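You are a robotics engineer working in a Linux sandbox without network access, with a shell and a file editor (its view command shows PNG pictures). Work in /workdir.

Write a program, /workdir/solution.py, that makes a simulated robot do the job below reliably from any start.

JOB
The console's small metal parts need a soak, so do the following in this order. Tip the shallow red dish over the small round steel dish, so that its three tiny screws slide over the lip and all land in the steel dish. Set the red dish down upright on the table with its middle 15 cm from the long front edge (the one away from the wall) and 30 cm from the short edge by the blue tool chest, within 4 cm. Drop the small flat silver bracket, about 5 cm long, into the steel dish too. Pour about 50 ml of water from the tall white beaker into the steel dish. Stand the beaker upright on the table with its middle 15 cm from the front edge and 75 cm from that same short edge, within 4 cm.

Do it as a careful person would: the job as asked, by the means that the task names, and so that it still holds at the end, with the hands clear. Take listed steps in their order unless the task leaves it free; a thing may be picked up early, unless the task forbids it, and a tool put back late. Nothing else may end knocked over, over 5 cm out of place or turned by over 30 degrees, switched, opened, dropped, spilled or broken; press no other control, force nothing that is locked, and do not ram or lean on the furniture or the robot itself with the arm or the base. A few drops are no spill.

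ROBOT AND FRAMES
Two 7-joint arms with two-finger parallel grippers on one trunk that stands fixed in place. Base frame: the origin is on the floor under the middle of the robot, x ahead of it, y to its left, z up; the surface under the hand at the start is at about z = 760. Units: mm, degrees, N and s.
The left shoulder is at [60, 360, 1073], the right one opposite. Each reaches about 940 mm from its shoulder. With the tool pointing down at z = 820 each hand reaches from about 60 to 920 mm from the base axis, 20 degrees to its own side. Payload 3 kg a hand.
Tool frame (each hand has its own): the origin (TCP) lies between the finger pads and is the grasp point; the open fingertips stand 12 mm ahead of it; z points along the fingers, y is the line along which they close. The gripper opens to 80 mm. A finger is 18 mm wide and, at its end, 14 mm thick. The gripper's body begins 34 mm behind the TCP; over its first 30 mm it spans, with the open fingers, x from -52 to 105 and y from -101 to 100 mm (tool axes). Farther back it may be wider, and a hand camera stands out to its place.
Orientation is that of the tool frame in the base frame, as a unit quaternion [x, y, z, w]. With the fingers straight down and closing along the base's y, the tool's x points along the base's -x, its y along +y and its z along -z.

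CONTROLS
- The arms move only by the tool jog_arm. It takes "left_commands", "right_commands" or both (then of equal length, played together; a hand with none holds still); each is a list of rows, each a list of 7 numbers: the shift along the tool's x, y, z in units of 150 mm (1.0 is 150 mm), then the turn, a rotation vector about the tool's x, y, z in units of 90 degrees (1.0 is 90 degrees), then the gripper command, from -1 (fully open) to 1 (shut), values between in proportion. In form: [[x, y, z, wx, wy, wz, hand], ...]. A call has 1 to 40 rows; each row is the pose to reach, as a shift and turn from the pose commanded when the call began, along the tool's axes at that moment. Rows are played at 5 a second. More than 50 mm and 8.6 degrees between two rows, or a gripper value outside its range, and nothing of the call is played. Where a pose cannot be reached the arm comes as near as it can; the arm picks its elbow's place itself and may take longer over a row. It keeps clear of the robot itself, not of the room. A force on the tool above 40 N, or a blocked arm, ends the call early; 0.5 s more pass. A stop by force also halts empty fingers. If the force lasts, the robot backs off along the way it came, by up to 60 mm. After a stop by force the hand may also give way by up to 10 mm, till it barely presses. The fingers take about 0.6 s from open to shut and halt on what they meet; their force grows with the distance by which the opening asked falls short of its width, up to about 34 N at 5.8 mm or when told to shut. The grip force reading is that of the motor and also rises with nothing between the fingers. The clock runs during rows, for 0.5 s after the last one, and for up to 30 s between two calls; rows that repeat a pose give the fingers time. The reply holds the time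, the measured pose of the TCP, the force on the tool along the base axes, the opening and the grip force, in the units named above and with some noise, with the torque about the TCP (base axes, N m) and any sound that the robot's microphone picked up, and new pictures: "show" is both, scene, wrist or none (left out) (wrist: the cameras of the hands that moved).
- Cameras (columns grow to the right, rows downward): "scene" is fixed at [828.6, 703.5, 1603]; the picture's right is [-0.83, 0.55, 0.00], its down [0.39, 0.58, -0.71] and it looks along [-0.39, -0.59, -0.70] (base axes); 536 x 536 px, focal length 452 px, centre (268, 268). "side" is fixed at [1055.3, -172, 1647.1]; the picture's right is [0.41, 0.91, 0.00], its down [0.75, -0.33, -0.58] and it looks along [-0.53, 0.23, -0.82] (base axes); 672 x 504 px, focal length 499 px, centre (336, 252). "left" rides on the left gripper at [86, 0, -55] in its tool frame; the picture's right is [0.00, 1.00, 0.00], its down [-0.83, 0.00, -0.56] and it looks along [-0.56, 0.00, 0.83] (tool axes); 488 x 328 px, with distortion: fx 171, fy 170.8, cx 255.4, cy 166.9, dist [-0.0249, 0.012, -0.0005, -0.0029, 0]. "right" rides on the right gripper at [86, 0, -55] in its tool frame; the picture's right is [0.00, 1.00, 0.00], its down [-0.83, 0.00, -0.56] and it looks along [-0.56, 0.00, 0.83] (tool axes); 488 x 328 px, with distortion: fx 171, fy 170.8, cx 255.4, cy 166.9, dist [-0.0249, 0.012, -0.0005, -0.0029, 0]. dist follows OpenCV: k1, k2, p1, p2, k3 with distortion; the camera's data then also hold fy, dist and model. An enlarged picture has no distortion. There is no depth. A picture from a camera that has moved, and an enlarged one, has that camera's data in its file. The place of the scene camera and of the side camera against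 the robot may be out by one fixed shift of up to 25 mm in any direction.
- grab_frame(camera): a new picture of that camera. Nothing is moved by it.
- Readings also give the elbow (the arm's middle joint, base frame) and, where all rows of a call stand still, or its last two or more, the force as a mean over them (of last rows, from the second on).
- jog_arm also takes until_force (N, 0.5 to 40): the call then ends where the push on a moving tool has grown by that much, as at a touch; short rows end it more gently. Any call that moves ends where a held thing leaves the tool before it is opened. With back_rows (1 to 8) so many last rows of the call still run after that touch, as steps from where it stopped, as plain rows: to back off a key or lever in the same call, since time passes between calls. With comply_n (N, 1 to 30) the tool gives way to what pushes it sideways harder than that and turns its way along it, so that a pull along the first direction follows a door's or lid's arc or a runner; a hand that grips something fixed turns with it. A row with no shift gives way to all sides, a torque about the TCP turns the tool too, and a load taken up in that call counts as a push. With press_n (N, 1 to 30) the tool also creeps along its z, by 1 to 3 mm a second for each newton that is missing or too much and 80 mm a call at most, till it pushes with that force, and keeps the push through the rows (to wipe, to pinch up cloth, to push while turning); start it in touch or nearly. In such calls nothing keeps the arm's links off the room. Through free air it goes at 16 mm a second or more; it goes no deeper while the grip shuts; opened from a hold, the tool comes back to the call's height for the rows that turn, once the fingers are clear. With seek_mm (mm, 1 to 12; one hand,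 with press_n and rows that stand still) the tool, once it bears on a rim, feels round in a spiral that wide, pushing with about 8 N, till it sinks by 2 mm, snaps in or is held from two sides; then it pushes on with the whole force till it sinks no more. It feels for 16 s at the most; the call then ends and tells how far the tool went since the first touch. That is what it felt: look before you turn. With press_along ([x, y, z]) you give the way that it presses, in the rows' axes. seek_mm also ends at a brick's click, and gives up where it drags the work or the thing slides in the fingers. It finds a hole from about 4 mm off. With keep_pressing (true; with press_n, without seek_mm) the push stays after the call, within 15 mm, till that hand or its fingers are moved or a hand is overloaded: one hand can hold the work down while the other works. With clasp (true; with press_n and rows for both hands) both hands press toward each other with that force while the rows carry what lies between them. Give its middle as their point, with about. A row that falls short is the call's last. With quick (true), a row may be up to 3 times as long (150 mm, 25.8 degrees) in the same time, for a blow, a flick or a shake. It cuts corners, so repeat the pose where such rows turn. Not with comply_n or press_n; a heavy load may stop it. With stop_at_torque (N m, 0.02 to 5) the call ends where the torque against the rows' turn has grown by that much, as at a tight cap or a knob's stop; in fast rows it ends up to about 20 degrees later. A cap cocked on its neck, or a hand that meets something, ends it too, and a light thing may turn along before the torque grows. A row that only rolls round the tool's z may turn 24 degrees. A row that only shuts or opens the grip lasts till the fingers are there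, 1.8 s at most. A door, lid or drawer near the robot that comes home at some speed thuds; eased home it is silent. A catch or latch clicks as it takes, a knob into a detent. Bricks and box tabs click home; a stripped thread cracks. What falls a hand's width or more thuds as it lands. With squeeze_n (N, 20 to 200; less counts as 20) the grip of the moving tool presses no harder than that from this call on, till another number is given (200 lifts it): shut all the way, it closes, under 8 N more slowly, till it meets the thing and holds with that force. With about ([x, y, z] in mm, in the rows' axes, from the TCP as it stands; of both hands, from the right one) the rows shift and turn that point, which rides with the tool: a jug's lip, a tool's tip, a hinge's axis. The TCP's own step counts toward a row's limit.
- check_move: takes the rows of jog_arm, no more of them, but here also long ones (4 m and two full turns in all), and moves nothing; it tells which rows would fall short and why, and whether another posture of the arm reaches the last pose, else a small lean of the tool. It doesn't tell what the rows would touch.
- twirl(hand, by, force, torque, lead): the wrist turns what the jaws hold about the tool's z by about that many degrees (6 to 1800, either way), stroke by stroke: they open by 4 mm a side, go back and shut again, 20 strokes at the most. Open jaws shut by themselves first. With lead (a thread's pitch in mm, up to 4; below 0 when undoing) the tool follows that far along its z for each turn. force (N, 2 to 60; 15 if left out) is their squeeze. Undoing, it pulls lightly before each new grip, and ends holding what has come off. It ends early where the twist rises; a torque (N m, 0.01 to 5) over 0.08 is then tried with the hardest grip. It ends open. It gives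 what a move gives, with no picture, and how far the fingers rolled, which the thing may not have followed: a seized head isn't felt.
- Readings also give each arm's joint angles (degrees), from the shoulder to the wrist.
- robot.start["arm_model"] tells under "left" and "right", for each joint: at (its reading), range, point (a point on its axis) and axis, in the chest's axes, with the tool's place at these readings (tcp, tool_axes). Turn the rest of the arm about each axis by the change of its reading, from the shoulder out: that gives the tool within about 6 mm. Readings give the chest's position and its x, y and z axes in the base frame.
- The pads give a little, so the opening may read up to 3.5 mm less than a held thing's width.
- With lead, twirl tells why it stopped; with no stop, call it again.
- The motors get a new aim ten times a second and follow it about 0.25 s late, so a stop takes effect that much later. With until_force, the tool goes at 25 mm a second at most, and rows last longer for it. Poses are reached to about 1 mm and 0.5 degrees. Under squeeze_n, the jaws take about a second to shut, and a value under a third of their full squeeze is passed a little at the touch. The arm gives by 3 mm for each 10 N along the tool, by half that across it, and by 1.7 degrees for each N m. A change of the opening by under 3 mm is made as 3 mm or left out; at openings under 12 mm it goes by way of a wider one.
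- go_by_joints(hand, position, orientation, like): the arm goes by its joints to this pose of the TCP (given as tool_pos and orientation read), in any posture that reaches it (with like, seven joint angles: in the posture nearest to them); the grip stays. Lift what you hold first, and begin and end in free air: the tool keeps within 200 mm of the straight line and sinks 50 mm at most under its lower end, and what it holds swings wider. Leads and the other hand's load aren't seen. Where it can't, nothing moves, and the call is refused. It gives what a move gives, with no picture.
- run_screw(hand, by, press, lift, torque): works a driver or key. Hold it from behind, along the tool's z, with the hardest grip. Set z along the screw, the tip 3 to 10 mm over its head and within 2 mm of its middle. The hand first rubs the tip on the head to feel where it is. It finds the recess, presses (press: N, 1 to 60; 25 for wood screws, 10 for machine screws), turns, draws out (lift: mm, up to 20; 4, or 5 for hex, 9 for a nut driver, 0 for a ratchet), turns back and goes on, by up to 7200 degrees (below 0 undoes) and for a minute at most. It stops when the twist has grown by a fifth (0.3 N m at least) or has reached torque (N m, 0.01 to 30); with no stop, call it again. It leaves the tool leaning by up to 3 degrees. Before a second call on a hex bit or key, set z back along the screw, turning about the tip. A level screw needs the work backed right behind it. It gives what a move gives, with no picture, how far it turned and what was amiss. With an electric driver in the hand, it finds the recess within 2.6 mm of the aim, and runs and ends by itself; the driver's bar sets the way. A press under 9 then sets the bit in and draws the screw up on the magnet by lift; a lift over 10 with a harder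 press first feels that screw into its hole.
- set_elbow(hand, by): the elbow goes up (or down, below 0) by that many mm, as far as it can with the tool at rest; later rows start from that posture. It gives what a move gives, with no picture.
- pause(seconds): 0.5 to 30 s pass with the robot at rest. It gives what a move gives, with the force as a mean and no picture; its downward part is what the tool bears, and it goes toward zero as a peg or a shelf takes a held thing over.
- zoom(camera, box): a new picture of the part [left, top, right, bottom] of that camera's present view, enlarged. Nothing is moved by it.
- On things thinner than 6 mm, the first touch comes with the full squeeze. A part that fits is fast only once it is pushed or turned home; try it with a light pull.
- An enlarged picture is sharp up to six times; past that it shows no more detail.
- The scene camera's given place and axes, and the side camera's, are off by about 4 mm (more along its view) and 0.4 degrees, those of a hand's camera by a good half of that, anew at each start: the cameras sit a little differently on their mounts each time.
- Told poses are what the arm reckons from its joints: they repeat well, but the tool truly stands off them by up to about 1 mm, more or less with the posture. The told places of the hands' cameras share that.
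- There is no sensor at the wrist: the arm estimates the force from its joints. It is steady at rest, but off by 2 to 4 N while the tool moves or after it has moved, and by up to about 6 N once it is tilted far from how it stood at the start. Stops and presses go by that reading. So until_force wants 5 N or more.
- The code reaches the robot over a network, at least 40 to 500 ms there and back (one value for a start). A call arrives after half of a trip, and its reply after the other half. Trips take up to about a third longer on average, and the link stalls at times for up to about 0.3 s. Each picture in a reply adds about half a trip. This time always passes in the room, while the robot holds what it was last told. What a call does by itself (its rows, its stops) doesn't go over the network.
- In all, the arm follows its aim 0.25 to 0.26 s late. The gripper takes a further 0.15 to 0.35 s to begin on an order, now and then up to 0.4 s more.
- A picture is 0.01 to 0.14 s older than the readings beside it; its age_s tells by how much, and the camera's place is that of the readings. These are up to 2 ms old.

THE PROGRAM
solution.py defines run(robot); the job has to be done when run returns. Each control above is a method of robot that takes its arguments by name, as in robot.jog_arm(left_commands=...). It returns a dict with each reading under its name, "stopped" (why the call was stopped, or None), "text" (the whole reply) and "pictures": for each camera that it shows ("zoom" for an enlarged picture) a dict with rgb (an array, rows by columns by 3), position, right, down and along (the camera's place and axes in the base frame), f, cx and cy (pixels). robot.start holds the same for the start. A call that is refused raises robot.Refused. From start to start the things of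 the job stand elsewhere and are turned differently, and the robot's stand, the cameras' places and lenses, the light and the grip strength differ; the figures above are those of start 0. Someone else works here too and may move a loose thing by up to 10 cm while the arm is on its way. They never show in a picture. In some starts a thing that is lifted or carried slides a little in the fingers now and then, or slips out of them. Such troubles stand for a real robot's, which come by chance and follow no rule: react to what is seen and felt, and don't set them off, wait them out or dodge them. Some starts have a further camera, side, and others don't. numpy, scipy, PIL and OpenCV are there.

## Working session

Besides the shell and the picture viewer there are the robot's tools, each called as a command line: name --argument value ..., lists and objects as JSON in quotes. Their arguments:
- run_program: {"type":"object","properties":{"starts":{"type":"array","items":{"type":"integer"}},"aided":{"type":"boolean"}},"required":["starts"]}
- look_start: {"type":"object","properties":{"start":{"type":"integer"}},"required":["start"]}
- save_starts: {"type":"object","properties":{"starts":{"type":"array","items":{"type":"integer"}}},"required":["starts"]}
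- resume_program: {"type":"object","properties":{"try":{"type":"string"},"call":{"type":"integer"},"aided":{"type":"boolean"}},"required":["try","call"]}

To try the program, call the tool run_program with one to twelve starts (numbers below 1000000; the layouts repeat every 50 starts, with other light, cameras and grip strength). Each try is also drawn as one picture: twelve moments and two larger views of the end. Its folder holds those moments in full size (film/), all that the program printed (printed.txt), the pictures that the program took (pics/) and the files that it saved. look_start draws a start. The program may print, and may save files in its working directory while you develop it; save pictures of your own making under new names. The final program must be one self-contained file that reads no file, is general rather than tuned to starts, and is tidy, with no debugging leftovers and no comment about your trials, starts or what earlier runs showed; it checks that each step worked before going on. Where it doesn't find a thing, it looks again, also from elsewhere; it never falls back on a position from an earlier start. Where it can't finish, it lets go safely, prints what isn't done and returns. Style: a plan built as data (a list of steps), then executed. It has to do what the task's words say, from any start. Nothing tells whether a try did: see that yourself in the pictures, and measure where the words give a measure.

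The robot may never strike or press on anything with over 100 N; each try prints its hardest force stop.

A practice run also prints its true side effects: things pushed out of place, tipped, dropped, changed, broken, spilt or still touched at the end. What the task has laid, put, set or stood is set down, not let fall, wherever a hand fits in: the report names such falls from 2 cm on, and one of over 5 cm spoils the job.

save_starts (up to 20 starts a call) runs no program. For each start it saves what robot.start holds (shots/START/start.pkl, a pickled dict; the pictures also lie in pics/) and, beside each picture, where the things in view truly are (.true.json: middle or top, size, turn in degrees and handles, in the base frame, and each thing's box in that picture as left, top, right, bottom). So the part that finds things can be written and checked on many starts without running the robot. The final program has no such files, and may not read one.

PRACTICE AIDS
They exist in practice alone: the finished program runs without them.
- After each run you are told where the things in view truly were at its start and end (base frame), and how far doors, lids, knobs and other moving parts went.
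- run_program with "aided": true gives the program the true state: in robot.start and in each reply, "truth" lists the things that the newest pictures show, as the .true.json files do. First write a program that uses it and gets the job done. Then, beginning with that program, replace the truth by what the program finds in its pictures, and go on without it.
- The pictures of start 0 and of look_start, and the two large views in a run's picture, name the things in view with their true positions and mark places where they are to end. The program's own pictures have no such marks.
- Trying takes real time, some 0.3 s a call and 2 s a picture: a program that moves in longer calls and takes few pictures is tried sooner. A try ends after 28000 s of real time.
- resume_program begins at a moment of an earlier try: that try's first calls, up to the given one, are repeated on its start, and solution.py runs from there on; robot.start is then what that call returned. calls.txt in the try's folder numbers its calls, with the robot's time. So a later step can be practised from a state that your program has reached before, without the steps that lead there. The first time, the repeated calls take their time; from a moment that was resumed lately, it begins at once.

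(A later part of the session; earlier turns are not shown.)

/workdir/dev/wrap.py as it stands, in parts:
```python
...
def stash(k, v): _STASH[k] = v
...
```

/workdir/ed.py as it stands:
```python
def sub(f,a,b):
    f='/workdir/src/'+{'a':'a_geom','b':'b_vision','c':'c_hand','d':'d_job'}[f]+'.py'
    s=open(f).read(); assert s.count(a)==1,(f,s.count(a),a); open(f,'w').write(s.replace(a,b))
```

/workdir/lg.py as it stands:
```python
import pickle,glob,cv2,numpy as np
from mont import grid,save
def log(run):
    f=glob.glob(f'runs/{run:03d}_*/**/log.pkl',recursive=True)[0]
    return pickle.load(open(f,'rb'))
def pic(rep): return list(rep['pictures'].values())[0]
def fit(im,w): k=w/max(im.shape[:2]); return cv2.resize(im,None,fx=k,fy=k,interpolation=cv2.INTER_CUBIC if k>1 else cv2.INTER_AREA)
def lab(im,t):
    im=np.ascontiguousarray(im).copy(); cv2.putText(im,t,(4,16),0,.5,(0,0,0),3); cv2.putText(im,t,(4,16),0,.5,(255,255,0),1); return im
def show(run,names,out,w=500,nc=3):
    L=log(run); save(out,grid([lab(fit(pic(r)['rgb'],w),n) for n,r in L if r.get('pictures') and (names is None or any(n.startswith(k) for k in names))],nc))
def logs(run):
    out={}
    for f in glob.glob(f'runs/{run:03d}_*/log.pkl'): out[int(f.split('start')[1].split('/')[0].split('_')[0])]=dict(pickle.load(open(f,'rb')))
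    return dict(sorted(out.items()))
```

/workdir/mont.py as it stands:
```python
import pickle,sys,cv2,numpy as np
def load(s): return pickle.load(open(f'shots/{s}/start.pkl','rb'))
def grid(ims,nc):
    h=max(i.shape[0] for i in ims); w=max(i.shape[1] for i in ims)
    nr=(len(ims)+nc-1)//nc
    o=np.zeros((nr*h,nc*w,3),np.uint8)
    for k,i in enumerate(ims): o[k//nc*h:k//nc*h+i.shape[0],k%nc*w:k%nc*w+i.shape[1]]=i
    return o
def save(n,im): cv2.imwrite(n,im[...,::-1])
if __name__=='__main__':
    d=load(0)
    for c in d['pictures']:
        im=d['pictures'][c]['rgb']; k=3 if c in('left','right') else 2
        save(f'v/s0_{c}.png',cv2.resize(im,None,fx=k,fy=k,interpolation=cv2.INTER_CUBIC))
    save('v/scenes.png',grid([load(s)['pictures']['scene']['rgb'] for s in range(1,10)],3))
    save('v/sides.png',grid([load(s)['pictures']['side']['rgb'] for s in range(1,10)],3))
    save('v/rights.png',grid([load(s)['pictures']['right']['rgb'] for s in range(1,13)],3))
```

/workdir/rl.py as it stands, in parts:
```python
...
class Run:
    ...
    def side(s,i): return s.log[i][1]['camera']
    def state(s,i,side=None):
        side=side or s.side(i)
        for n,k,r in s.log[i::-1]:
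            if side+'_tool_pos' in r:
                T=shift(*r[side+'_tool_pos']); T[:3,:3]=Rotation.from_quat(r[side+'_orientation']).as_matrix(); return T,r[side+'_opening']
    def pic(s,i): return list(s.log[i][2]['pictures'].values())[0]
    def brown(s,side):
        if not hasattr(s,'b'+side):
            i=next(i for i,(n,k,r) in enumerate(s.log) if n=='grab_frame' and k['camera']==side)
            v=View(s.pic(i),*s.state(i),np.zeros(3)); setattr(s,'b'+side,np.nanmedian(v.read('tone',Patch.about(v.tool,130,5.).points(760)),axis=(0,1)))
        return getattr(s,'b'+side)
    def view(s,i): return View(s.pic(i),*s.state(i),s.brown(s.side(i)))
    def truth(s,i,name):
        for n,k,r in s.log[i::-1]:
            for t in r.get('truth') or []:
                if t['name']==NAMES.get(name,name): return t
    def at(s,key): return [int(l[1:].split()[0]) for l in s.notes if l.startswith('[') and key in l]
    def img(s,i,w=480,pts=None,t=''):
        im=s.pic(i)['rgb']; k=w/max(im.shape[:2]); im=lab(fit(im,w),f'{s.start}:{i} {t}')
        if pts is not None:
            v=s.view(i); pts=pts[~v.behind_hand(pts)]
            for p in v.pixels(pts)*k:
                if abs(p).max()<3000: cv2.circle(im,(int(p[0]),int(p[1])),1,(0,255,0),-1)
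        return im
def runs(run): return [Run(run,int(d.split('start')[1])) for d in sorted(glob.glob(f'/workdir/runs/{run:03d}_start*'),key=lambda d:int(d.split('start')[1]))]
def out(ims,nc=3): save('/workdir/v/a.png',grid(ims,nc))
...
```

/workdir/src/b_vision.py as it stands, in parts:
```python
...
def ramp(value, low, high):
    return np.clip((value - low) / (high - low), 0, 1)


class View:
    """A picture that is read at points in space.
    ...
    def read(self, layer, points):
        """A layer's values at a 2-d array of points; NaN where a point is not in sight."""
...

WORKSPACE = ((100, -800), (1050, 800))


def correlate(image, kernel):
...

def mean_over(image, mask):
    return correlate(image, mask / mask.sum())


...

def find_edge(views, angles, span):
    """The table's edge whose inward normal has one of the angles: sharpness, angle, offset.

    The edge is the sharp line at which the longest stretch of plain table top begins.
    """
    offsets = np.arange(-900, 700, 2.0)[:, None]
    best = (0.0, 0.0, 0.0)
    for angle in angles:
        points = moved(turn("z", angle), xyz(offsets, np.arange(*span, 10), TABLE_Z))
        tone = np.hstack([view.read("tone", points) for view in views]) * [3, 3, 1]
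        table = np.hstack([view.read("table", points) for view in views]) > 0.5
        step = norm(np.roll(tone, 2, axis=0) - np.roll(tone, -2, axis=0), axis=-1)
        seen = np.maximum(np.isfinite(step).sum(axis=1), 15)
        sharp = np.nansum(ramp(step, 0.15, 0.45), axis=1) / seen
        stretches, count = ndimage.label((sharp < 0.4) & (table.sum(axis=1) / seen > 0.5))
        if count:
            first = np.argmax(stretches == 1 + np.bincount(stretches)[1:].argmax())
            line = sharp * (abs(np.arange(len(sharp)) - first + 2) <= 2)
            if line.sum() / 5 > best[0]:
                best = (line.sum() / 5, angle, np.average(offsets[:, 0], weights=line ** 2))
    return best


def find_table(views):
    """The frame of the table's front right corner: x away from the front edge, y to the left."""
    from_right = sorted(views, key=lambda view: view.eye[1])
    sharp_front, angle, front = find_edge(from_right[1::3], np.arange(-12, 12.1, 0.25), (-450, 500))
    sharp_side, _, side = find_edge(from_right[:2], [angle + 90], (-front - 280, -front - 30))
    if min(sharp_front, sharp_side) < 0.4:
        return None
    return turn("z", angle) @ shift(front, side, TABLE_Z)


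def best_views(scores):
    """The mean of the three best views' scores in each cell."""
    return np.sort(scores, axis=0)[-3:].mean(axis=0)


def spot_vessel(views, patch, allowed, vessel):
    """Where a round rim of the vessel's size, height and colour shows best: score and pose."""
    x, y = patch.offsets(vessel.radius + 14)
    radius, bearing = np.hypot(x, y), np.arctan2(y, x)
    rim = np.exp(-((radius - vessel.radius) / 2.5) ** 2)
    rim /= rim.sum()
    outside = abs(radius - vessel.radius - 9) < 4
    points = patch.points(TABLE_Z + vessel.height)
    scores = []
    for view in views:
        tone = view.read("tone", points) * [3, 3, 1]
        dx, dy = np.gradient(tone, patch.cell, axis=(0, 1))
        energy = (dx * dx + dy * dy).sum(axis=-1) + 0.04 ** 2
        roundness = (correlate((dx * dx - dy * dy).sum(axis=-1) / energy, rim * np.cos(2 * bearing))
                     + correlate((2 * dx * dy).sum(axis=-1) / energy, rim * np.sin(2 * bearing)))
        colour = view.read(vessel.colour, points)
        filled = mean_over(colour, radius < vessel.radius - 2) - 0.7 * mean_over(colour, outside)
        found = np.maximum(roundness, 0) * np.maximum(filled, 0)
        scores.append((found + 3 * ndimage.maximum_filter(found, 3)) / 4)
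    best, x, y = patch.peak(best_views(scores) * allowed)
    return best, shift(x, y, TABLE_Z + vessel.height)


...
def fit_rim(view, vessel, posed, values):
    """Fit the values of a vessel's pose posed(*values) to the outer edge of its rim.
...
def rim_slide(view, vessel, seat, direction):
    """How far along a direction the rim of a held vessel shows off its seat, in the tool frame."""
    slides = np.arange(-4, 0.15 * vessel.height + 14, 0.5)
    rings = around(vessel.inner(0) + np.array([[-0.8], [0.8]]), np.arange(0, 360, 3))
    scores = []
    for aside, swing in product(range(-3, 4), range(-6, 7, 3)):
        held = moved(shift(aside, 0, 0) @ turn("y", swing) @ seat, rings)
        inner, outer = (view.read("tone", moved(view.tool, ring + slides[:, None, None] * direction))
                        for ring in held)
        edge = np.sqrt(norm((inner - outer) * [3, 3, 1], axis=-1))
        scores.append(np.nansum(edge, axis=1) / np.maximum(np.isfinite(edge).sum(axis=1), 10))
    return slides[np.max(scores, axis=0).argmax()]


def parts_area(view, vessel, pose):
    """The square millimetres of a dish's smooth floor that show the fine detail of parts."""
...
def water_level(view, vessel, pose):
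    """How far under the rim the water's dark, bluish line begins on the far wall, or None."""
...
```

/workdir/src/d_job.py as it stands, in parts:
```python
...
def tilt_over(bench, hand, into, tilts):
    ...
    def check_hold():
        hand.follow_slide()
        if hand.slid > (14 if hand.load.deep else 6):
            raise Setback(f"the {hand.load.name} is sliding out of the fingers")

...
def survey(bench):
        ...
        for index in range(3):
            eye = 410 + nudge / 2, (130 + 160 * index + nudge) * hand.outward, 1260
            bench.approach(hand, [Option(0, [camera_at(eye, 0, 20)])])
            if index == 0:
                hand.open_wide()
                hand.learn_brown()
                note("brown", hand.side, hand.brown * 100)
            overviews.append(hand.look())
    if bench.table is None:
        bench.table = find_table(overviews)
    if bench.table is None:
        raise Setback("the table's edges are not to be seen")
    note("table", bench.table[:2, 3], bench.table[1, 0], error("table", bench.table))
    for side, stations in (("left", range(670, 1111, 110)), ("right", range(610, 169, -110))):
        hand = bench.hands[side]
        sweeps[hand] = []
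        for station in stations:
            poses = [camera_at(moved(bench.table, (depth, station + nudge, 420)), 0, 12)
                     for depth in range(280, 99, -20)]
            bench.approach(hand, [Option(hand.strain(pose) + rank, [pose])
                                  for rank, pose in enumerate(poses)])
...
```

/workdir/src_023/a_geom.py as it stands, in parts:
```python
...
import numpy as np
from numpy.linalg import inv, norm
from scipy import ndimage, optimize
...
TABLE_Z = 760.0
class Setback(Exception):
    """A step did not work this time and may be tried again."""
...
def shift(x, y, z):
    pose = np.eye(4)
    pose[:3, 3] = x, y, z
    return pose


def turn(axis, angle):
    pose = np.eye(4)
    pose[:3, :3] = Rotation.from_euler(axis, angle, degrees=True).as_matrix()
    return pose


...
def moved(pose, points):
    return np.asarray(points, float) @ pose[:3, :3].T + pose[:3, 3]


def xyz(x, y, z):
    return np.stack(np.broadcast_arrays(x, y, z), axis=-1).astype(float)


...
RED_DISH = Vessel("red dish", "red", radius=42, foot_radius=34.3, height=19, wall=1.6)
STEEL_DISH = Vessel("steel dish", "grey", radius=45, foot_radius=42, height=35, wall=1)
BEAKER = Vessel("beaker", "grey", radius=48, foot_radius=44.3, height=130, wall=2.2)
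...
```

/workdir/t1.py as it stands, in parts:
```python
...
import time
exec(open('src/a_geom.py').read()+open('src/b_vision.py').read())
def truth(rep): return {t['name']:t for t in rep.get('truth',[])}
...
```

View /workdir/v/a.png

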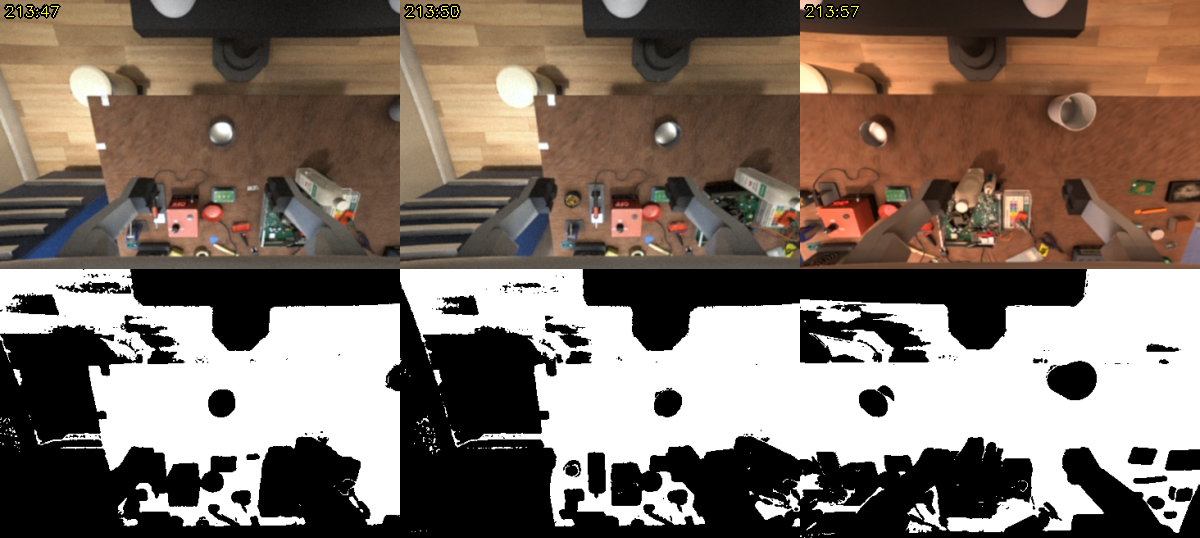

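```bash
cd /workdir; cat > t18.py <<'E'
# collect overviews
from rl import *
S={}
for d in sorted(glob.glob('runs/*/log.pkl')):
    n,s=int(d[5:8]),int(d.split('start')[1].split('/')[0])
    if n>=13 and n not in (14,16,24,26): S[s]=n
D=[]
for s,n in sorted(S.items()):
    r=Run(n,s); G=[i for i,(m,k,rep) in enumerate(r.log) if m=='grab_frame']
    t=r.truth(50,'work table')
    if not t: continue
    I=G[:6] if n<33 else [G[j] for j in (1,2,3,5,6,7)]
    D.append((s,np.array(t['centre'][:2])-(520,870),[(r.pic(i),*r.state(i),r.brown(r.side(i))) for i in I]))
pickle.dump(D,open('v/over.pkl','wb')); print(len(D))
E
python t18.py; cat > t19.py <<'E'
from rl import *
D=pickle.load(open('v/over.pkl','rb'))
def prof(views,angle,span,sig,lo,hi):
    offsets = np.arange(-900, 700, 2.0)[:, None]
    points = moved(turn("z", angle), xyz(offsets, np.arange(*span, 5), TABLE_Z))
    tone = np.hstack([view.read("tone", points) for view in views]) * [3, 3, 1]
    d=np.roll(tone, 2, axis=0) - np.roll(tone, -2, axis=0)
    if sig: d=ndimage.gaussian_filter1d(d,sig,axis=1,truncate=2)
    step = norm(d, axis=-1)
    seen = np.maximum(np.isfinite(step).sum(axis=1), 30)
    return offsets[:,0],np.nansum(ramp(step, lo, hi), axis=1) / seen
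R={}
for s,c,V in D:
    V=sorted([View(*a) for a in V],key=lambda v:v.eye[1])
    for par in ((0,.15,.45),(4,.06,.18),(4,.08,.25),(6,.05,.15)):
        for nm,vs,ang,span,t in (('front',V[1::3],0,(-450,500),c[0]+10),('front6',V,0,(-450,500),c[0]+10),('side',V[:2],90,(-c[0]-290,-c[0]-40),c[1])):
            o,p=prof(vs,ang,span,*par)
            R.setdefault((nm,par),[]).append((p[abs(o-t)<10].max(),p[(o>t+20)&(o<t+(200 if ang==0 else 300))].max(),s))
for k in sorted(R):
    a=np.array(R[k]); print(k,'edge',np.round(np.sort(a[:,0])[:4]*100),a[np.argsort(a[:,0])[:3],2],'inside',np.round(np.sort(a[:,1])[-4:]*100),a[np.argsort(a[:,1])[-3:],2])
E
python t19.py
```

```text
59
('front', (0, 0.15, 0.45)) edge [60. 60. 62. 66.] [213.  53. 137.] inside [19. 20. 21. 22.] [ 1.  2. 52.]
('front', (4, 0.06, 0.18)) edge [96. 96. 97. 97.] [137.  33.  17.] inside [31. 32. 33. 33.] [ 1.  2. 52.]
('front', (4, 0.08, 0.25)) edge [83. 89. 89. 91.] [213. 137.  17.] inside [26. 27. 27. 27.] [55. 52.  1.]
('front', (6, 0.05, 0.15)) edge [98. 98. 98. 99.] [ 12.  17. 137.] inside [35. 35. 36. 36.] [55.  1.  2.]
('front6', (0, 0.15, 0.45)) edge [59. 60. 60. 65.] [137. 213.  53.] inside [18. 18. 18. 19.] [ 1.  2. 52.]
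('front6', (4, 0.06, 0.18)) edge [92. 95. 96. 97.] [137.  33.  14.] inside [30. 31. 31. 32.] [ 5. 52. 55.]
('front6', (4, 0.08, 0.25)) edge [85. 86. 89. 89.] [213. 137.  53.] inside [25. 26. 26. 27.] [ 5. 23. 55.]
('front6', (6, 0.05, 0.15)) edge [94. 98. 99. 99.] [137.  33.  37.] inside [34. 35. 36. 38.] [23.  5. 55.]
('side', (0, 0.15, 0.45)) edge [82. 83. 84. 84.] [ 19. 283.  17.] inside [14. 14. 14. 14.] [ 3. 52. 36.]
('side', (4, 0.06, 0.18)) edge [98. 99. 99. 99.] [17. 31.  2.] inside [33. 33. 33. 33.] [18. 25. 38.]
('side', (4, 0.08, 0.25)) edge [93. 93. 93. 94.] [39. 25. 31.] inside [30. 30. 30. 30.] [35.  5. 18.]
('side', (6, 0.05, 0.15)) edge [100. 100. 100. 100.] [137.   0.   2.] inside [44. 44. 44. 45.] [29. 25. 38.]
```

```bash
cd /workdir; python - <<'E'
from ed import *
s=open('src/b_vision.py').read(); a=s.index('def find_edge'); b=s.index('def best_views')
sub('b',s[a:b],'''def find_edge(views, angles, span):
    """The table's edge whose inward normal has one of the angles: score, angle and offset.

    The edge is a sharp line behind which lies a wide stretch of table top without such lines.
    """
    offsets = np.arange(-900, 700, 2.0)
    found = []
    for angle in angles:
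        points = moved(turn("z", angle), xyz(offsets[:, None], np.arange(*span, 10), TABLE_Z))
        tone = np.hstack([view.read("tone", points) for view in views]) * CONTRAST
        tone = ndimage.gaussian_filter1d(tone, 2, axis=1, truncate=2)
        step = norm(np.roll(tone, 2, axis=0) - np.roll(tone, -2, axis=0), axis=-1)
        sharp = row_means(ramp(step, 0.08, 0.25))
        table = row_means(np.hstack([view.read("table", points) for view in views]))
        lines, top = sliding_window_view([sharp[8:], table[8:]], 90, axis=1)
        score = ndimage.gaussian_filter1d(sharp, 1.2)[:len(top)] * top.mean(axis=1) - lines.max(axis=1)
        found.append((score.max(), angle, offsets[score.argmax()]))
        stash("edge", (angle, offsets[:len(top)], score))
    return max(found)


def find_table(views):
    """The frame of the table's front right corner: x away from the front edge, y to the left."""
    from_right = sorted(views, key=lambda view: view.eye[1])
    front_score, angle, front = find_edge(from_right[1::3], np.arange(-12, 12.1, 0.25), (-450, 500))
    side_score, _, side = find_edge(from_right[:2], [angle + 90], (-front - 280, -front - 30))
    if min(front_score, side_score) < 0.3:
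        raise Setback("the table's edges are not to be seen")
    return turn("z", angle) @ shift(front, side, TABLE_Z)


''')
sub('b','''def mean_over(image, mask):''','''def row_means(values):
    """The mean of each row where it is in sight; rows that are hardly in sight count for less."""
    return np.nansum(values, axis=1) / np.maximum(np.isfinite(values).sum(axis=1), 15)


def mean_over(image, mask):''')
sub('b','''        edge = np.sqrt(norm((inner - outer) * [3, 3, 1], axis=-1))
        scores.append(np.nansum(edge, axis=1) / np.maximum(np.isfinite(edge).sum(axis=1), 10))
''','''        scores.append(row_means(np.sqrt(norm((inner - outer) * CONTRAST, axis=-1))))
''')
sub('b','''view.read("tone", points) * [3, 3, 1]''','''view.read("tone", points) * CONTRAST''')
sub('b','''WORKSPACE = ((100, -800), (1050, 800))
''','''WORKSPACE = ((100, -800), (1050, 800))
CONTRAST = (3, 3, 1)    # how much a step in each part of the tone counts as an edge
''')
sub('a','''from numpy.linalg''','''from numpy.lib.stride_tricks import sliding_window_view
from numpy.linalg''')
sub('d','''    if bench.table is None:
        bench.table = find_table(overviews)
    if bench.table is None:
        raise Setback("the table's edges are not to be seen")
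''','''    if bench.table is None:
        bench.table = find_table(overviews)
''')
E
cat > t19.py <<'E'
from rl import *
import rl
D=pickle.load(open('v/over.pkl','rb')); R=[]
for s,c,V in D:
    V=[View(*a) for a in V]; E=[]; rl.stash=lambda k,v:E.append(v)
    T=find_table(V)
    ff=max(sc[abs(o-c[0]-10)>30].max() for a,o,sc in E[:-1]); a,o,sc=E[-1]
    R.append([s,*(moved(T,(150,300,0))[:2]-c-(150,300)),*(moved(T,(150,750,0))[:2]-c-(150,750)),100*max(x[2].max() for x in E[:-1]),100*ff,100*sc.max(),100*sc[abs(o-c[1])>30].max()])
R=np.array(R); print(np.percentile(R[:,1:],[0,5,50,95,100],axis=0)); print(R[np.argsort(R[:,1])[[0,1,2,-1]]]); print(R[R[:,0]==213])
E
time python t19.py
```

```text
[[ 4.  -6.   4.  -6.  42.7  2.3 57.3 12.7]
 [ 6.  -4.2  5.2 -4.2 48.4  6.7 58.9 19.4]
 [ 9.2  0.   8.   0.  69.4 13.2 63.3 26.4]
 [13.5  2.1 13.1  2.1 83.8 19.5 68.7 28.6]
 [17.9  4.  14.   4.  87.9 21.5 70.5 32.9]]
[[ 10.    4.    2.    4.    2.   55.9   2.9  64.4  26.8]
 [ 11.    6.   -4.    6.   -4.   72.3  15.5  66.5  25.5]
 [ 13.    6.   -4.    6.   -4.   63.    9.6  69.2  23.2]
 [137.   17.9   0.6  10.    0.5  42.7  16.4  58.9  12.7]]
[[213.    8.    2.    8.    2.   52.2   9.6  68.9  24.6]]
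real	5m23.177s
user	5m9.441s
sys	0m10.784s
```

```bash
cd /workdir; python - <<'E'
from ed import *
sub('b','side_score) < 0.3:','side_score) < 0.35:')
sub('d','(14 if hand.load.deep else 6)','(14 if hand.load.deep else 7)')
E
cat > t20.py <<'E'
from rl import *
def pv(r,i,g):
    p=dict(r.pic(i)); b=r.brown(r.side(i)).copy()
    if g:
        k=np.exp(g-b[2]); p['rgb']=np.uint8(np.clip((p['rgb']+8.)*k-8,0,255)); b[2]=g
    return View(p,*r.state(i),b)
ims=[]
for r in runs(27)[:8]+[Run(33,s) for s in (59,219,283,285)]:
    o='%d:'%r.start
    for g in (0,3.8,4.85,5.1):
        o+=' |'
        for i in r.at('level')[::2]:
            v=pv(r,i,g); c=r.truth(i,BEAKER)['centre']; m,sc=fit_rim(v,BEAKER,shift,[c[0],c[1],890]); l=water_level(v,BEAKER,shift(*m))
            o+=' %s(%d)'%('%.1f'%l if l else '-',sc*10)
        if g==5.1: ims.append(fit(v.camera['rgb'],260))
        for i,th in zip(np.array(r.at('AREA'))[[0,1,2,-1]],(RED_DISH,RED_DISH,STEEL_DISH,STEEL_DISH)):
            v=pv(r,i,g); c=r.truth(i,th)['centre']; m,sc=fit_rim(v,th,shift,[c[0],c[1],760+th.height]); m=v.eye+(m-v.eye)*(760+th.height-v.eye[2])/(m[2]-v.eye[2])
            o+=' %d%s'%(parts_area(v,th,shift(*m)),'' if sc>.5 else '!')
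    print(o)
out(ims,6)
E
python t20.py
```

```text
50: | 65.7(9) 74.0(9) 275 0 243 1174 | 65.7(9) 74.0(9) 276 0 244 1176 | 65.7(9) 74.0(9) 278 0 236 1152 | 66.0(9) 74.0(9) 238 0 207 915
51: | 73.5(9) 81.6(9) 281 0 295 1203 | 73.5(9) 81.6(9) 284 0 296 1209 | 73.5(9) 81.6(9) 279 0 302 1204 | 73.8(9) 81.5(9) 275 0 267 1174
52: | 60.8(9) 69.0(9) 263 0 237 1106 | 60.8(9) 69.0(9) 263 0 238 1112 | 60.8(9) 69.0(9) 257 0 230 1095 | 60.9(9) 69.0(9) 223 0 218 949
53: | 71.1(9) 80.8(9) 311 0 254 1257 | 71.1(9) 80.8(9) 312 0 256 1261 | 71.1(9) 80.8(9) 316 0 250 1227 | 71.1(9) 80.8(9) 266 0 239 1045
54: | 71.6(9) 79.9(9) 271 0 256 1080 | 71.6(9) 79.9(9) 271 0 256 1087 | 71.4(9) 79.9(9) 268 0 256 1033 | 71.6(9) 79.9(9) 234 0 202 699
55: | 67.6(9) 75.8(9) 304 0 281 1151 | 67.6(9) 75.8(9) 305 0 283 1154 | 67.6(9) 75.8(9) 309 0 281 1152 | 67.6(9) 75.8(9) 268 0 280 1138
57: | 64.8(9) 73.2(9) 278 0 252 1199 | 64.8(9) 73.2(9) 279 0 254 1200 | 64.8(9) 73.2(9) 275 0 251 1198 | 64.9(8) 73.3(9) 247 0 246 1158
58: | 63.7(9) 71.0(9) 251 0 207 900 | 63.7(9) 71.0(9) 252 0 210 906 | 63.7(9) 71.0(9) 248 0 199 898 | 63.8(9) 71.0(9) 212 0 166 842
59: | 73.8(8) 83.3(9) 246 0 186 1038 | 73.8(8) 83.3(9) 248 0 185 1038 | 73.8(8) 83.3(9) 246 0 186 1039 | 73.6(8) 83.4(9) 247 0 186 1042
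219: | 65.2(9) 73.0(9) 290 0 306 1196 | 65.2(9) 73.0(9) 292 0 307 1202 | 65.2(9) 73.0(9) 290 0 301 1195 | 65.3(8) 73.0(9) 289 0 283 1132
283: | 62.7(9) 71.2(9) 284 0 262 789 | 62.6(9) 71.2(9) 284 0 264 792 | 62.6(9) 71.2(9) 278 0 261 763 | 62.5(9) 71.3(8) 268 0 260 611
285: | 63.5(9) 71.8(9) 288 0 280 1024 | 63.5(9) 71.8(9) 289 0 282 1028 | 63.5(9) 71.8(9) 290 0 282 976 | 63.5(9) 71.8(9) 248 0 272 802
```

View /workdir/v/a.png

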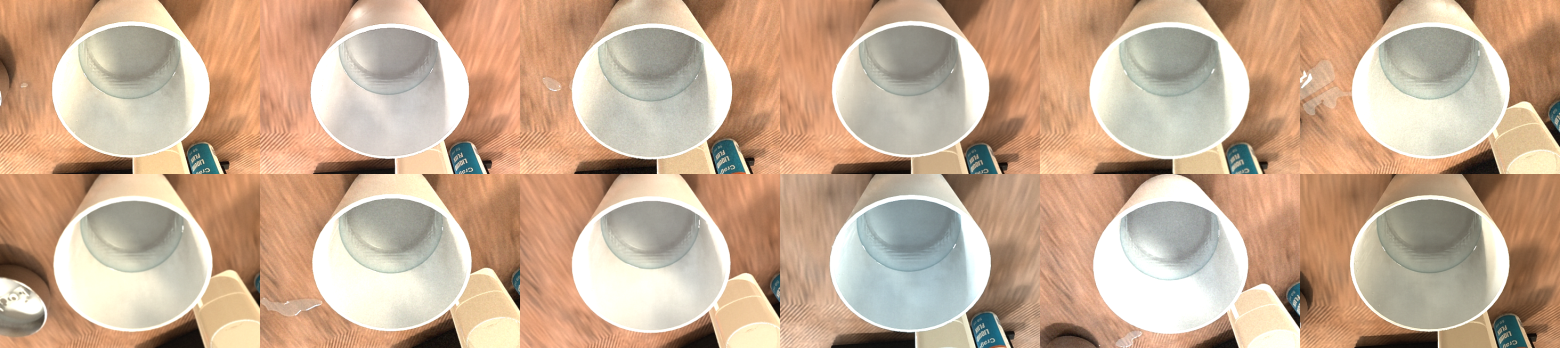

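```bash
cd /workdir && ls && wc -l src/*.py && cat src/d_job.py
```

```text
cl.py
cm.py
dev
ed.py
fin.sh
jq.py
lg.py
m1.py
m2.py
m3.py
m4.py
mk.sh
mont.py
nt.sh
pics
rl.py
runs
shots
sm.sh
solution.py
src
src_013
src_015
src_017
src_023
start0
t1.py
t10.py
t11.py
t12.py
t13.py
t14.py
t15.py
t16.py
t17.py
t18.py
t19.py
t2.py
t20.py
t3.py
t4.py
t5.py
t6.py
t7.py
t8.py
t9.py
tt.py
v
  186 src/a_geom.py
  345 src/b_vision.py
  398 src/c_hand.py
  436 src/d_job.py
 1365 total


# ---------------------------------------------------------------- taking hold and letting go

Grasp = namedtuple("Grasp", "cost tool seat aperture")


def rim_grasps(vessel):
    """Pinches of the wall, with the tool's pose in the vessel's frame.

    In the seat, x points to the lip that is poured over, opposite the fingers. A shallow
    vessel is approached more steeply than its wall stands, to keep the hand off the table.
    """
    for heading, side, pitch in product(range(-150, 151, 15), (1, -1), (0, -10, -20, 12, 25)):
        depth = 22 - 0.35 * abs(pitch) if vessel.deep else -1 - 0.1 * abs(pitch)
        pinch = shift(0, side * (vessel.outer(max(depth, 0)) - 1.4), -depth)
        seated, *steeper = (pinch @ turn("x", side * (less - vessel.flare)) @ DOWN @ turn("y", pitch)
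                            for less in (0, 4, 10))
        seat = inv(seated) @ turn("z", -90 * side)
        for cost, tool in enumerate([seated] if vessel.deep else steeper):
            cost = 0.8 * cost + abs(pitch) / (15 if vessel.deep or pitch > 0 else 3)
            yield Grasp(cost, turn("z", heading) @ tool, seat, 30 if vessel.deep else 18)


def plate_grasps(plate):
    """Grips of both upright ends, or across one of them, with the fingertips near the table."""
    holds = [(heading, 0, plate.length) for heading in (90, 270)]
    holds += [(heading, end * (plate.length / 2 - 4), plate.width)
              for heading, end in product((0, 180), (1, -1))]
    for (heading, along, width), skew, pitch, roll in product(
            holds, (0, 14, -14), (0, 20, -20, 35, -35), (0, 5, -5)):
        tool = (shift(along, 0, 0) @ turn("z", heading + skew) @ turn("x", roll) @ DOWN
                @ turn("y", pitch) @ shift(0, 0, -12))
        tips = moved(tool, list(product((-9, 9), (-width / 2 - 20, width / 2 + 20), (12,))))
        tool = raised(tool, 1.3 - plate.height - tips[:, 2].min())
        cost = abs(along) / 30 + abs(skew) / 12 + abs(pitch) / 20 + abs(roll) * width / 60
        yield Grasp(cost, tool, inv(tool), width + 18)


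def hover(bench, hand, thing):
    """Go above the thing, turned for the best grasp within reach: the hand and that grasp."""
    room = bench.room(thing)

    def options(hand):
        for grasp in (rim_grasps if isinstance(thing, Vessel) else plate_grasps)(thing):
            pose = bench.places[thing] @ grasp.tool
            near, hull = pose @ shift(0, 0, -30), hand.hull(grasp.aperture)
            cost = grasp.cost
            if isinstance(thing, Vessel):    # to which side the lip had better face
                cost += (pose @ grasp.seat)[1, 0] * hand.outward * (1 if thing.deep else -2)
            if moved(pose, HAND_BODY)[:, 2].min() > TABLE_Z + 10:
                cost += bench.awkwardness(hand, room, hull, [near, pose])
                yield Option(cost, [raised(near, 55), near, pose], grasp)

    hand, grasp = bench.send(hand, options)
    note("grasp", hand.side, bench.clearance(room, hand.hull(grasp.aperture), [bench.places[thing] @ grasp.tool]), grasp.aperture, Rotation.from_matrix((hand.pose @ DOWN)[:3, :3]).as_euler("ZXY", degrees=True))
    return hand, grasp


def pick_up(bench, hand, thing):
    """Take hold of the thing and lift it off the table; returns the hand that has it."""
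    hand, grasp = hover(bench, hand, thing)
    hand.grip(grasp.aperture)
    bench.failed_poses.append(bench.places[thing] @ grasp.tool)
    for short in (26 - grasp.tool[2, 3], 0):
        shown = bench.confirm(hand, thing)
        target = (shown if isinstance(thing, Vessel) else bench.places[thing]) @ grasp.tool
        if hand.feel(target @ shift(0, 0, -short)) > 4:
            raise Setback(f"the hand met something on its way down to the {thing.name}")
    bite = 3.5 * (isinstance(thing, Vessel) and not thing.deep)
    if bite:    # nearly shut, the leaning fingers have room to go deeper
        hand.grip(7)
        hand.feel(target @ shift(0, 0, bite))
        note("bite", hand.reading("opening"), hand.pose[:3, 3], hand.reading("force"))
    if hand.grip(0) < 1:
        raise Setback(f"the fingers missed the {thing.name}")
    note("shut", hand.reading("opening"), hand.pose[:3, 3], hand.reading("force"), hand.reading("joint angles"))
    bench.failed_poses.pop()
    del bench.places[thing]
    hand.load, hand.seat, hand.slid = thing, raised(grasp.seat, -bite), 0
    hand.move(raised(hand.pose, 12), step=4)
    if isinstance(thing, Vessel):
        hand.follow_slide()
    return hand


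def let_go(hand):
    """Open the fingers a little and draw them back."""
    hand.load = None
    hand.aperture = min(hand.reading("opening") + 12, 80)
    hand.play([raised(hand.pose, 1.5)] * 4)
    hand.move(hand.pose @ shift(0, 0, -50), step=12)


def put_down(bench, hand, aim, leeway):
    """Stand the load on free table within leeway of the aim, and let go of it."""
    thing, room, hull, options = hand.load, bench.room(), hand.hull(), []
    offsets = around(leeway * np.array([[0.3], [0.6], [1]]), np.arange(0, 360, 45)).reshape(-1, 3)
    for offset, heading in product([np.zeros(3), *offsets], range(0, 360, 15)):
        place = standing(shift(*offset) @ aim, thing) @ turn("z", heading)
        pose = place @ inv(hand.seat)
        if bench.on_table(place[:3, 3]):
            cost = 3 * norm(offset) / leeway + apart(hand.pose, pose)[1] / 60
            cost += bench.awkwardness(hand, room, hull, [pose])
            options.append(Option(cost, [raised(pose, 12), pose]))
    bench.approach(hand, options)
    if isinstance(thing, Vessel):
        hand.follow_slide()
    bottom = moved(hand.pose @ hand.seat, (0, 0, -thing.height))
    short = hand.feel(raised(hand.pose, TABLE_Z - bottom[2] - 1))
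    note("down", short, hand.reading("force"))
    if short > 20:
        raise Setback(f"the {thing.name} met something above the table")
    bench.places[thing] = standing(hand.pose @ hand.seat, thing)
    let_go(hand)


def let_fall(bench, hand, dish):
    """Let go of the load as low over the middle of a dish as the fingers can open."""
    room, options = bench.room(), []
    for heading in range(0, 360, 15):
        tool = turn("z", heading) @ shift(-inv(hand.seat)[0, 3] / 2, 0, 0) @ inv(hand.seat)
        pose = bench.places[dish] @ tool
        cost = apart(hand.pose, pose)[1] / 60 + bench.awkwardness(hand, room, HAND_BODY, [pose])
        options.append(Option(cost, [raised(pose, 22), pose], tool))
    tool = bench.approach(hand, options)
    bench.confirm(hand, dish)
    fingers_fit = hand.reading("opening") < 25
    hand.feel(raised(bench.places[dish] @ tool, -4 if fingers_fit else 13))
    bench.places[hand.load] = standing(hand.pose @ hand.seat, hand.load)
    let_go(hand)


def free_hands(bench):
    """Put down what the hands still hold, and draw them back."""
    for hand in bench.hands.values():
        thing, hand.load = hand.load, None
        if thing and hand.grip(0) > 0.8:
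            hand.load = thing
            held = hand.pose @ hand.seat
            level = shift(*held[:3, 3]) @ turn("z", np.degrees(np.arctan2(-held[0, 1], held[1, 1])))
            cover, hull = bench.cover(10), hand.hull()
            way = stepped(hand.pose, [hand.pose, level @ inv(hand.seat)], 10, 5)
            hand.move(*(raised(pose, max(bench.lift_needed(cover, hull, pose), 0) + 5)
                        for pose in way), step=20)
            put_down(bench, hand, held, leeway=200)
        elif thing:
            bench.places[thing] = standing(hand.pose @ hand.seat, thing)
        if hand.pose[2, 3] < TABLE_Z + 180:
            let_go(hand)


# ---------------------------------------------------------------- tilting a vessel

def tilting_way(bench, hand, over, tilts, cover):
    """Tool poses that tilt the load from beside a dish over it, each as low as the cover allows.

    over is the dish's pose, with x the way that the lip faces.
    """
    hull, way = hand.hull(), []
    for tilt in tilts:
        beside = ramp(tilt, 40, 0)
        lip = over @ shift(-12 - 56 * beside, 0, 0) @ turn("y", tilt)
        pose = lip @ shift(-hand.load.radius, 0, 0) @ inv(hand.seat)
        way.append(raised(pose, bench.lift_needed(cover, hull, pose) + 6 * beside))
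    return way


def tilt_over(bench, hand, into, tilts):
    """Take the load through the tilts over a dish; at the first of them nothing leaves it yet."""
    cover, room, options = bench.cover(10), bench.room(), []
    for heading in range(-180, 180, 15):
        over = bench.places[into] @ turn("z", heading)
        way = tilting_way(bench, hand, over, np.linspace(0, max(tilts) + 3, 10), cover)
        height = np.mean([(pose @ hand.seat)[2, 3] for pose in way])
        hides_dish = hand.load.deep and (inv(over) @ bench.other(hand).pose)[0, 3] < -100
        backhanded = not hand.load.deep and over[1, 0] * hand.outward < 0.3
        off_table = not bench.on_table((way[0] @ hand.seat)[:3, 3])
        cost = height / 4 + apart(hand.pose, way[0])[1] / 10
        cost += 30 * (hides_dish or backhanded or off_table)
        cost += 30 * ramp(min(map(hand.wrist_bend, way)), 36, 10) ** 2
        cost += bench.awkwardness(hand, room, HAND_BODY, way)
        options.append(Option(cost, way, (heading, way)))
    heading, plan = bench.approach(hand, options)
    if hand.twisted():
        hand.raise_elbow()
        heading, plan = bench.approach(hand, options)
    note("heading", heading)

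    def go_through(angles):
        over = bench.places[into] @ turn("z", heading)
        way = tilting_way(bench, hand, over, angles, bench.cover(10))
        if hand.first_miss(way) is not None:
            bench.failed_poses.append(plan[-1])
            raise OutOfReach(f"the {hand.side} wrist cannot make the turn")
        hand.move(*way, step=25)

    def check_hold():
        hand.follow_slide()
        if hand.slid > (14 if hand.load.deep else 7):
            raise Setback(f"the {hand.load.name} is sliding out of the fingers")

    check_hold()
    go_through(np.linspace(0, tilts[0], 14))
    check_hold()
    bench.confirm(hand, into)
    go_through(tilts)
    note("tilted", tilts[0], max(tilts), hand.pose[:3, 3], hand.reading("joint angles"))
    hand.follow_slide()
    go_through(np.linspace(tilts[-1], 0, 14))


# ---------------------------------------------------------------- measuring

def gauge(bench, hand, vessel):
    """The millilitres in a standing vessel, once two slanting looks into it agree."""
    headings, found = set(range(-90, 91, 30)), []
    lookouts = partial(bench.lookouts, vessel, 135, OVER_RIM, headings=headings)
    for _ in range(5):
        hand, heading = bench.send(hand, lookouts)
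        headings.remove(heading)
        hand.open_wide()
        view = bench.sight(hand, vessel)
        if view is None:
            bench.inspect(hand, vessel)
            continue
        middle, _ = fit_rim(view, vessel, shift, bench.places[vessel][:3, 3])
        level = water_level(view, vessel, shift(*middle))
        note("level", level, level and vessel.volume(level))
        if level is not None:
            alike = [other for other in found if abs(other - level) < 0.6]
            if alike:
                return vessel.volume(np.mean([level, *alike]))
            found.append(level)
    raise Setback(f"the water in the {vessel.name} cannot be made out")


def parts_in(bench, hand, dish):
    """The area that small parts cover on the dish's floor."""
    view = bench.inspect(hand, dish)
    note("AREA", dish.name, parts_area(view, dish, bench.places[dish]))
    return parts_area(view, dish, bench.places[dish])


def calibrate(bench, hand, vessel):
    """Learn how far the hand's camera sits off its told place, from turned looks at a rim."""
    bench.withdraw(bench.other(hand))
    terms, misses = [], []
    for heading in np.array([-80, -25, 30]) * hand.outward:
        bench.approach(hand, bench.lookouts(vessel, 230, STEEP, hand, heading + np.array([0, 15, -15])))
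        view = bench.sight(hand, vessel)
        if view is None:
            raise Missing(f"the {vessel.name} is not to be seen")
        middle, _ = fit_rim(view, vessel, shift, bench.places[vessel][:3, 3])
        terms += list(np.c_[view.tool[:3, :3], -np.eye(3, 2)])
        misses += list((0, 0, TABLE_Z + vessel.height) - middle)
    solution = np.linalg.lstsq(terms, misses, rcond=None)[0]
    note("CAL", hand.side, solution[:3], abs(terms @ solution - misses).max())
    if abs(terms @ solution - misses).max() > 3:
        raise Setback(f"the {vessel.name} has moved")
    hand.camera_offset = hand.camera_offset + solution[:3]


# ---------------------------------------------------------------- the steps

def survey(bench):
    """Find the table, the things on it and the heights of the clutter, each time from new places."""
    nudge = (0, 40, -40, 70)[bench.surveys % 4]
    bench.surveys += 1
    overviews, sweeps = [], {}
    for hand in bench.hands.values():
        for index in range(3):
            eye = 410 + nudge / 2, (130 + 160 * index + nudge) * hand.outward, 1260
            bench.approach(hand, [Option(0, [camera_at(eye, 0, 20)])])
            if index == 0:
                hand.open_wide()
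                hand.learn_brown()
                note("brown", hand.side, hand.brown * 100)
            overviews.append(hand.look())
    if bench.table is None:
        bench.table = find_table(overviews)
    note("table", bench.table[:2, 3], bench.table[1, 0], error("table", bench.table))
    for side, stations in (("left", range(670, 1111, 110)), ("right", range(610, 169, -110))):
        hand = bench.hands[side]
        sweeps[hand] = []
        for station in stations:
            poses = [camera_at(moved(bench.table, (depth, station + nudge, 420)), 0, 12)
                     for depth in range(280, 99, -20)]
            bench.approach(hand, [Option(hand.strain(pose) + rank, [pose])
                                  for rank, pose in enumerate(poses)])
            sweeps[hand].append(hand.look())
    views, patch, bench.places = sum(sweeps.values(), overviews), Patch(*WORKSPACE, 2.5), {}
    for thing in bench.things:
        _, bench.places[thing] = spot(thing)(views, patch, bench.allowed(thing, patch), thing)
        note("survey", thing.name, bench.places[thing][:2, 3], error(thing, bench.places[thing]))
    explained = np.max([bench.footprint(one, 14) * (one.height + 40) for one in bench.things], axis=0)
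    for hand in bench.hands.values():
        calibrate(bench, hand, min(STEEL_DISH, BEAKER, key=lambda vessel: abs(
            norm(bench.places[vessel][:2, 3] - hand.shoulder[:2]) - 450)))
    relief = measure_relief([[view.corrected(hand.camera_offset) for view in views]
                             for hand, views in sweeps.items()], bench.patch)
    bench.relief = relief * (relief > explained) * bench.on_table(bench.patch.points(TABLE_Z), 10)
    stash("relief", bench.relief)


def tip(bench, side, source, into, rest):
    """Tip a dish out over another, stand it at rest, and look into both."""
    hand = bench.hands[side]
    bench.inspect(hand, into)
    contents = parts_in(bench, hand, source)
    bench.screws = bench.screws or contents
    if contents > 30:
        hand = pick_up(bench, hand, source)
        tilt_over(bench, hand, into, [*range(56, 105, 3), 104, 104, *range(104, 55, -8)])
        put_down(bench, hand, bench.table @ shift(*rest, 0), leeway=16)
        if parts_in(bench, hand, source) > 30:
            raise Setback(f"the {source.name} is not empty")
    bench.parts = parts_in(bench, hand, into)
    if bench.parts <= 0.6 * bench.screws:
        print(f"Not done in full: some of the screws do not show in the {into.name}.")


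def set_down(bench, side, thing, where):
    """See that the thing stands at its place on the table, and move it there if it does not."""
    hand, goal = bench.hands[side], bench.table @ shift(*where, 0)
    bench.inspect(hand, thing)
    if gap(bench.places[thing], goal) > 22:
        hand = pick_up(bench, hand, thing)
        put_down(bench, hand, goal, leeway=16)
        bench.inspect(hand, thing)
        if gap(bench.places[thing], goal) > 22:
            raise Setback(f"the {thing.name} is off its place")


def drop(bench, side, thing, into):
    """Let a small part go inside a dish, and see that it lies there."""
    def landed():
        return parts_in(bench, hand, into) > bench.parts + 250

    hand = bench.hands[side]
    if not landed():
        bench.inspect(hand, thing)
        hand = pick_up(bench, hand, thing)
        let_fall(bench, hand, into)
        if not landed():
            raise Setback(f"the {thing.name} is not in the {into.name}")
    bench.things.remove(thing)
    del bench.places[thing]


def pour(bench, side, source, into, millilitres, rest):
    """Pour by tilting just so far, stand the vessel at rest, and read how much has left it."""
    hand = bench.hands[side]
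    bench.inspect(hand, into)
    present = gauge(bench, hand, source)
    bench.water = bench.water or present
    remainder = bench.water - millilitres
    if present > remainder + 9:
        onset, end = source.brim_tilt(present), source.brim_tilt(remainder) + 1.2
        tilts = [*onset - np.array([8, 6, 4, 3]), *[end] * 15, onset - 2, onset - 8]
        hand = pick_up(bench, hand, source)
        tilt_over(bench, hand, into, tilts)
        put_down(bench, hand, bench.table @ shift(*rest, 0), leeway=16)
        present = gauge(bench, hand, source)
    note("POURED", bench.water - present, bench.water)
    if present > remainder + 9:
        raise Setback(f"only {bench.water - present:.0f} ml are poured")
    if present < remainder - 12:
        print(f"Not done as asked: {bench.water - present:.0f} ml have left the {source.name}.")


def clear_hands(bench):
    for hand in bench.hands.values():
        bench.withdraw(hand)


ATTEMPTS = 8
RED_DISH_PLACE, BEAKER_PLACE = (150, 300), (150, 750)    # from the front edge and the short edge

PLAN = [
    ("look over the table", survey, {}),
    ("tip the screws into the steel dish", tip,
     {"side": "right", "source": RED_DISH, "into": STEEL_DISH, "rest": RED_DISH_PLACE}),
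    ("set the red dish down", set_down,
     {"side": "right", "thing": RED_DISH, "where": RED_DISH_PLACE}),
    ("drop the bracket into the steel dish", drop,
     {"side": "right", "thing": BRACKET, "into": STEEL_DISH}),
    ("pour 50 ml into the steel dish", pour,
     {"side": "left", "source": BEAKER, "into": STEEL_DISH, "millilitres": 50, "rest": BEAKER_PLACE}),
    ("stand the beaker on the table", set_down,
     {"side": "left", "thing": BEAKER, "where": BEAKER_PLACE}),
    ("see that the red dish is still in place", set_down,
     {"side": "right", "thing": RED_DISH, "where": RED_DISH_PLACE}),
    ("take the hands away", clear_hands, {}),
]


def carry_out(robot, bench, words, step, arguments):
    """Do a step, starting it afresh with free hands after a setback; returns whether it is done."""
    note("==", words)
    trouble = None
    for _ in range(ATTEMPTS):
        try:
            if trouble:
                free_hands(bench)
            if isinstance(trouble, Missing) and step is not survey:
                clear_hands(bench)
                survey(bench)
            step(bench, **arguments)
            return True
        except (Setback, robot.Refused) as setback:
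            trouble = setback
            note("SETBACK", setback)
            print(f"Could not {words} yet: {setback}"[:150])
    return False


def give_up(robot, bench):
    """Leave whatever is held on the table, or else on what is under it, and clear the hands."""
    with suppress(Setback, robot.Refused):
        free_hands(bench)
    for hand in bench.hands.values():
        with suppress(Setback, robot.Refused):
            if hand.load:
                hand.feel(at_height(hand.pose, TABLE_Z))
                let_go(hand)
            bench.withdraw(hand)


def run(robot):
    bench = Bench(robot)
    for index, entry in enumerate(PLAN):
        if not carry_out(robot, bench, *entry):
            give_up(robot, bench)
            print("Not done: " + "; ".join(words for words, _, _ in PLAN[index:]) + ".")
            return
```

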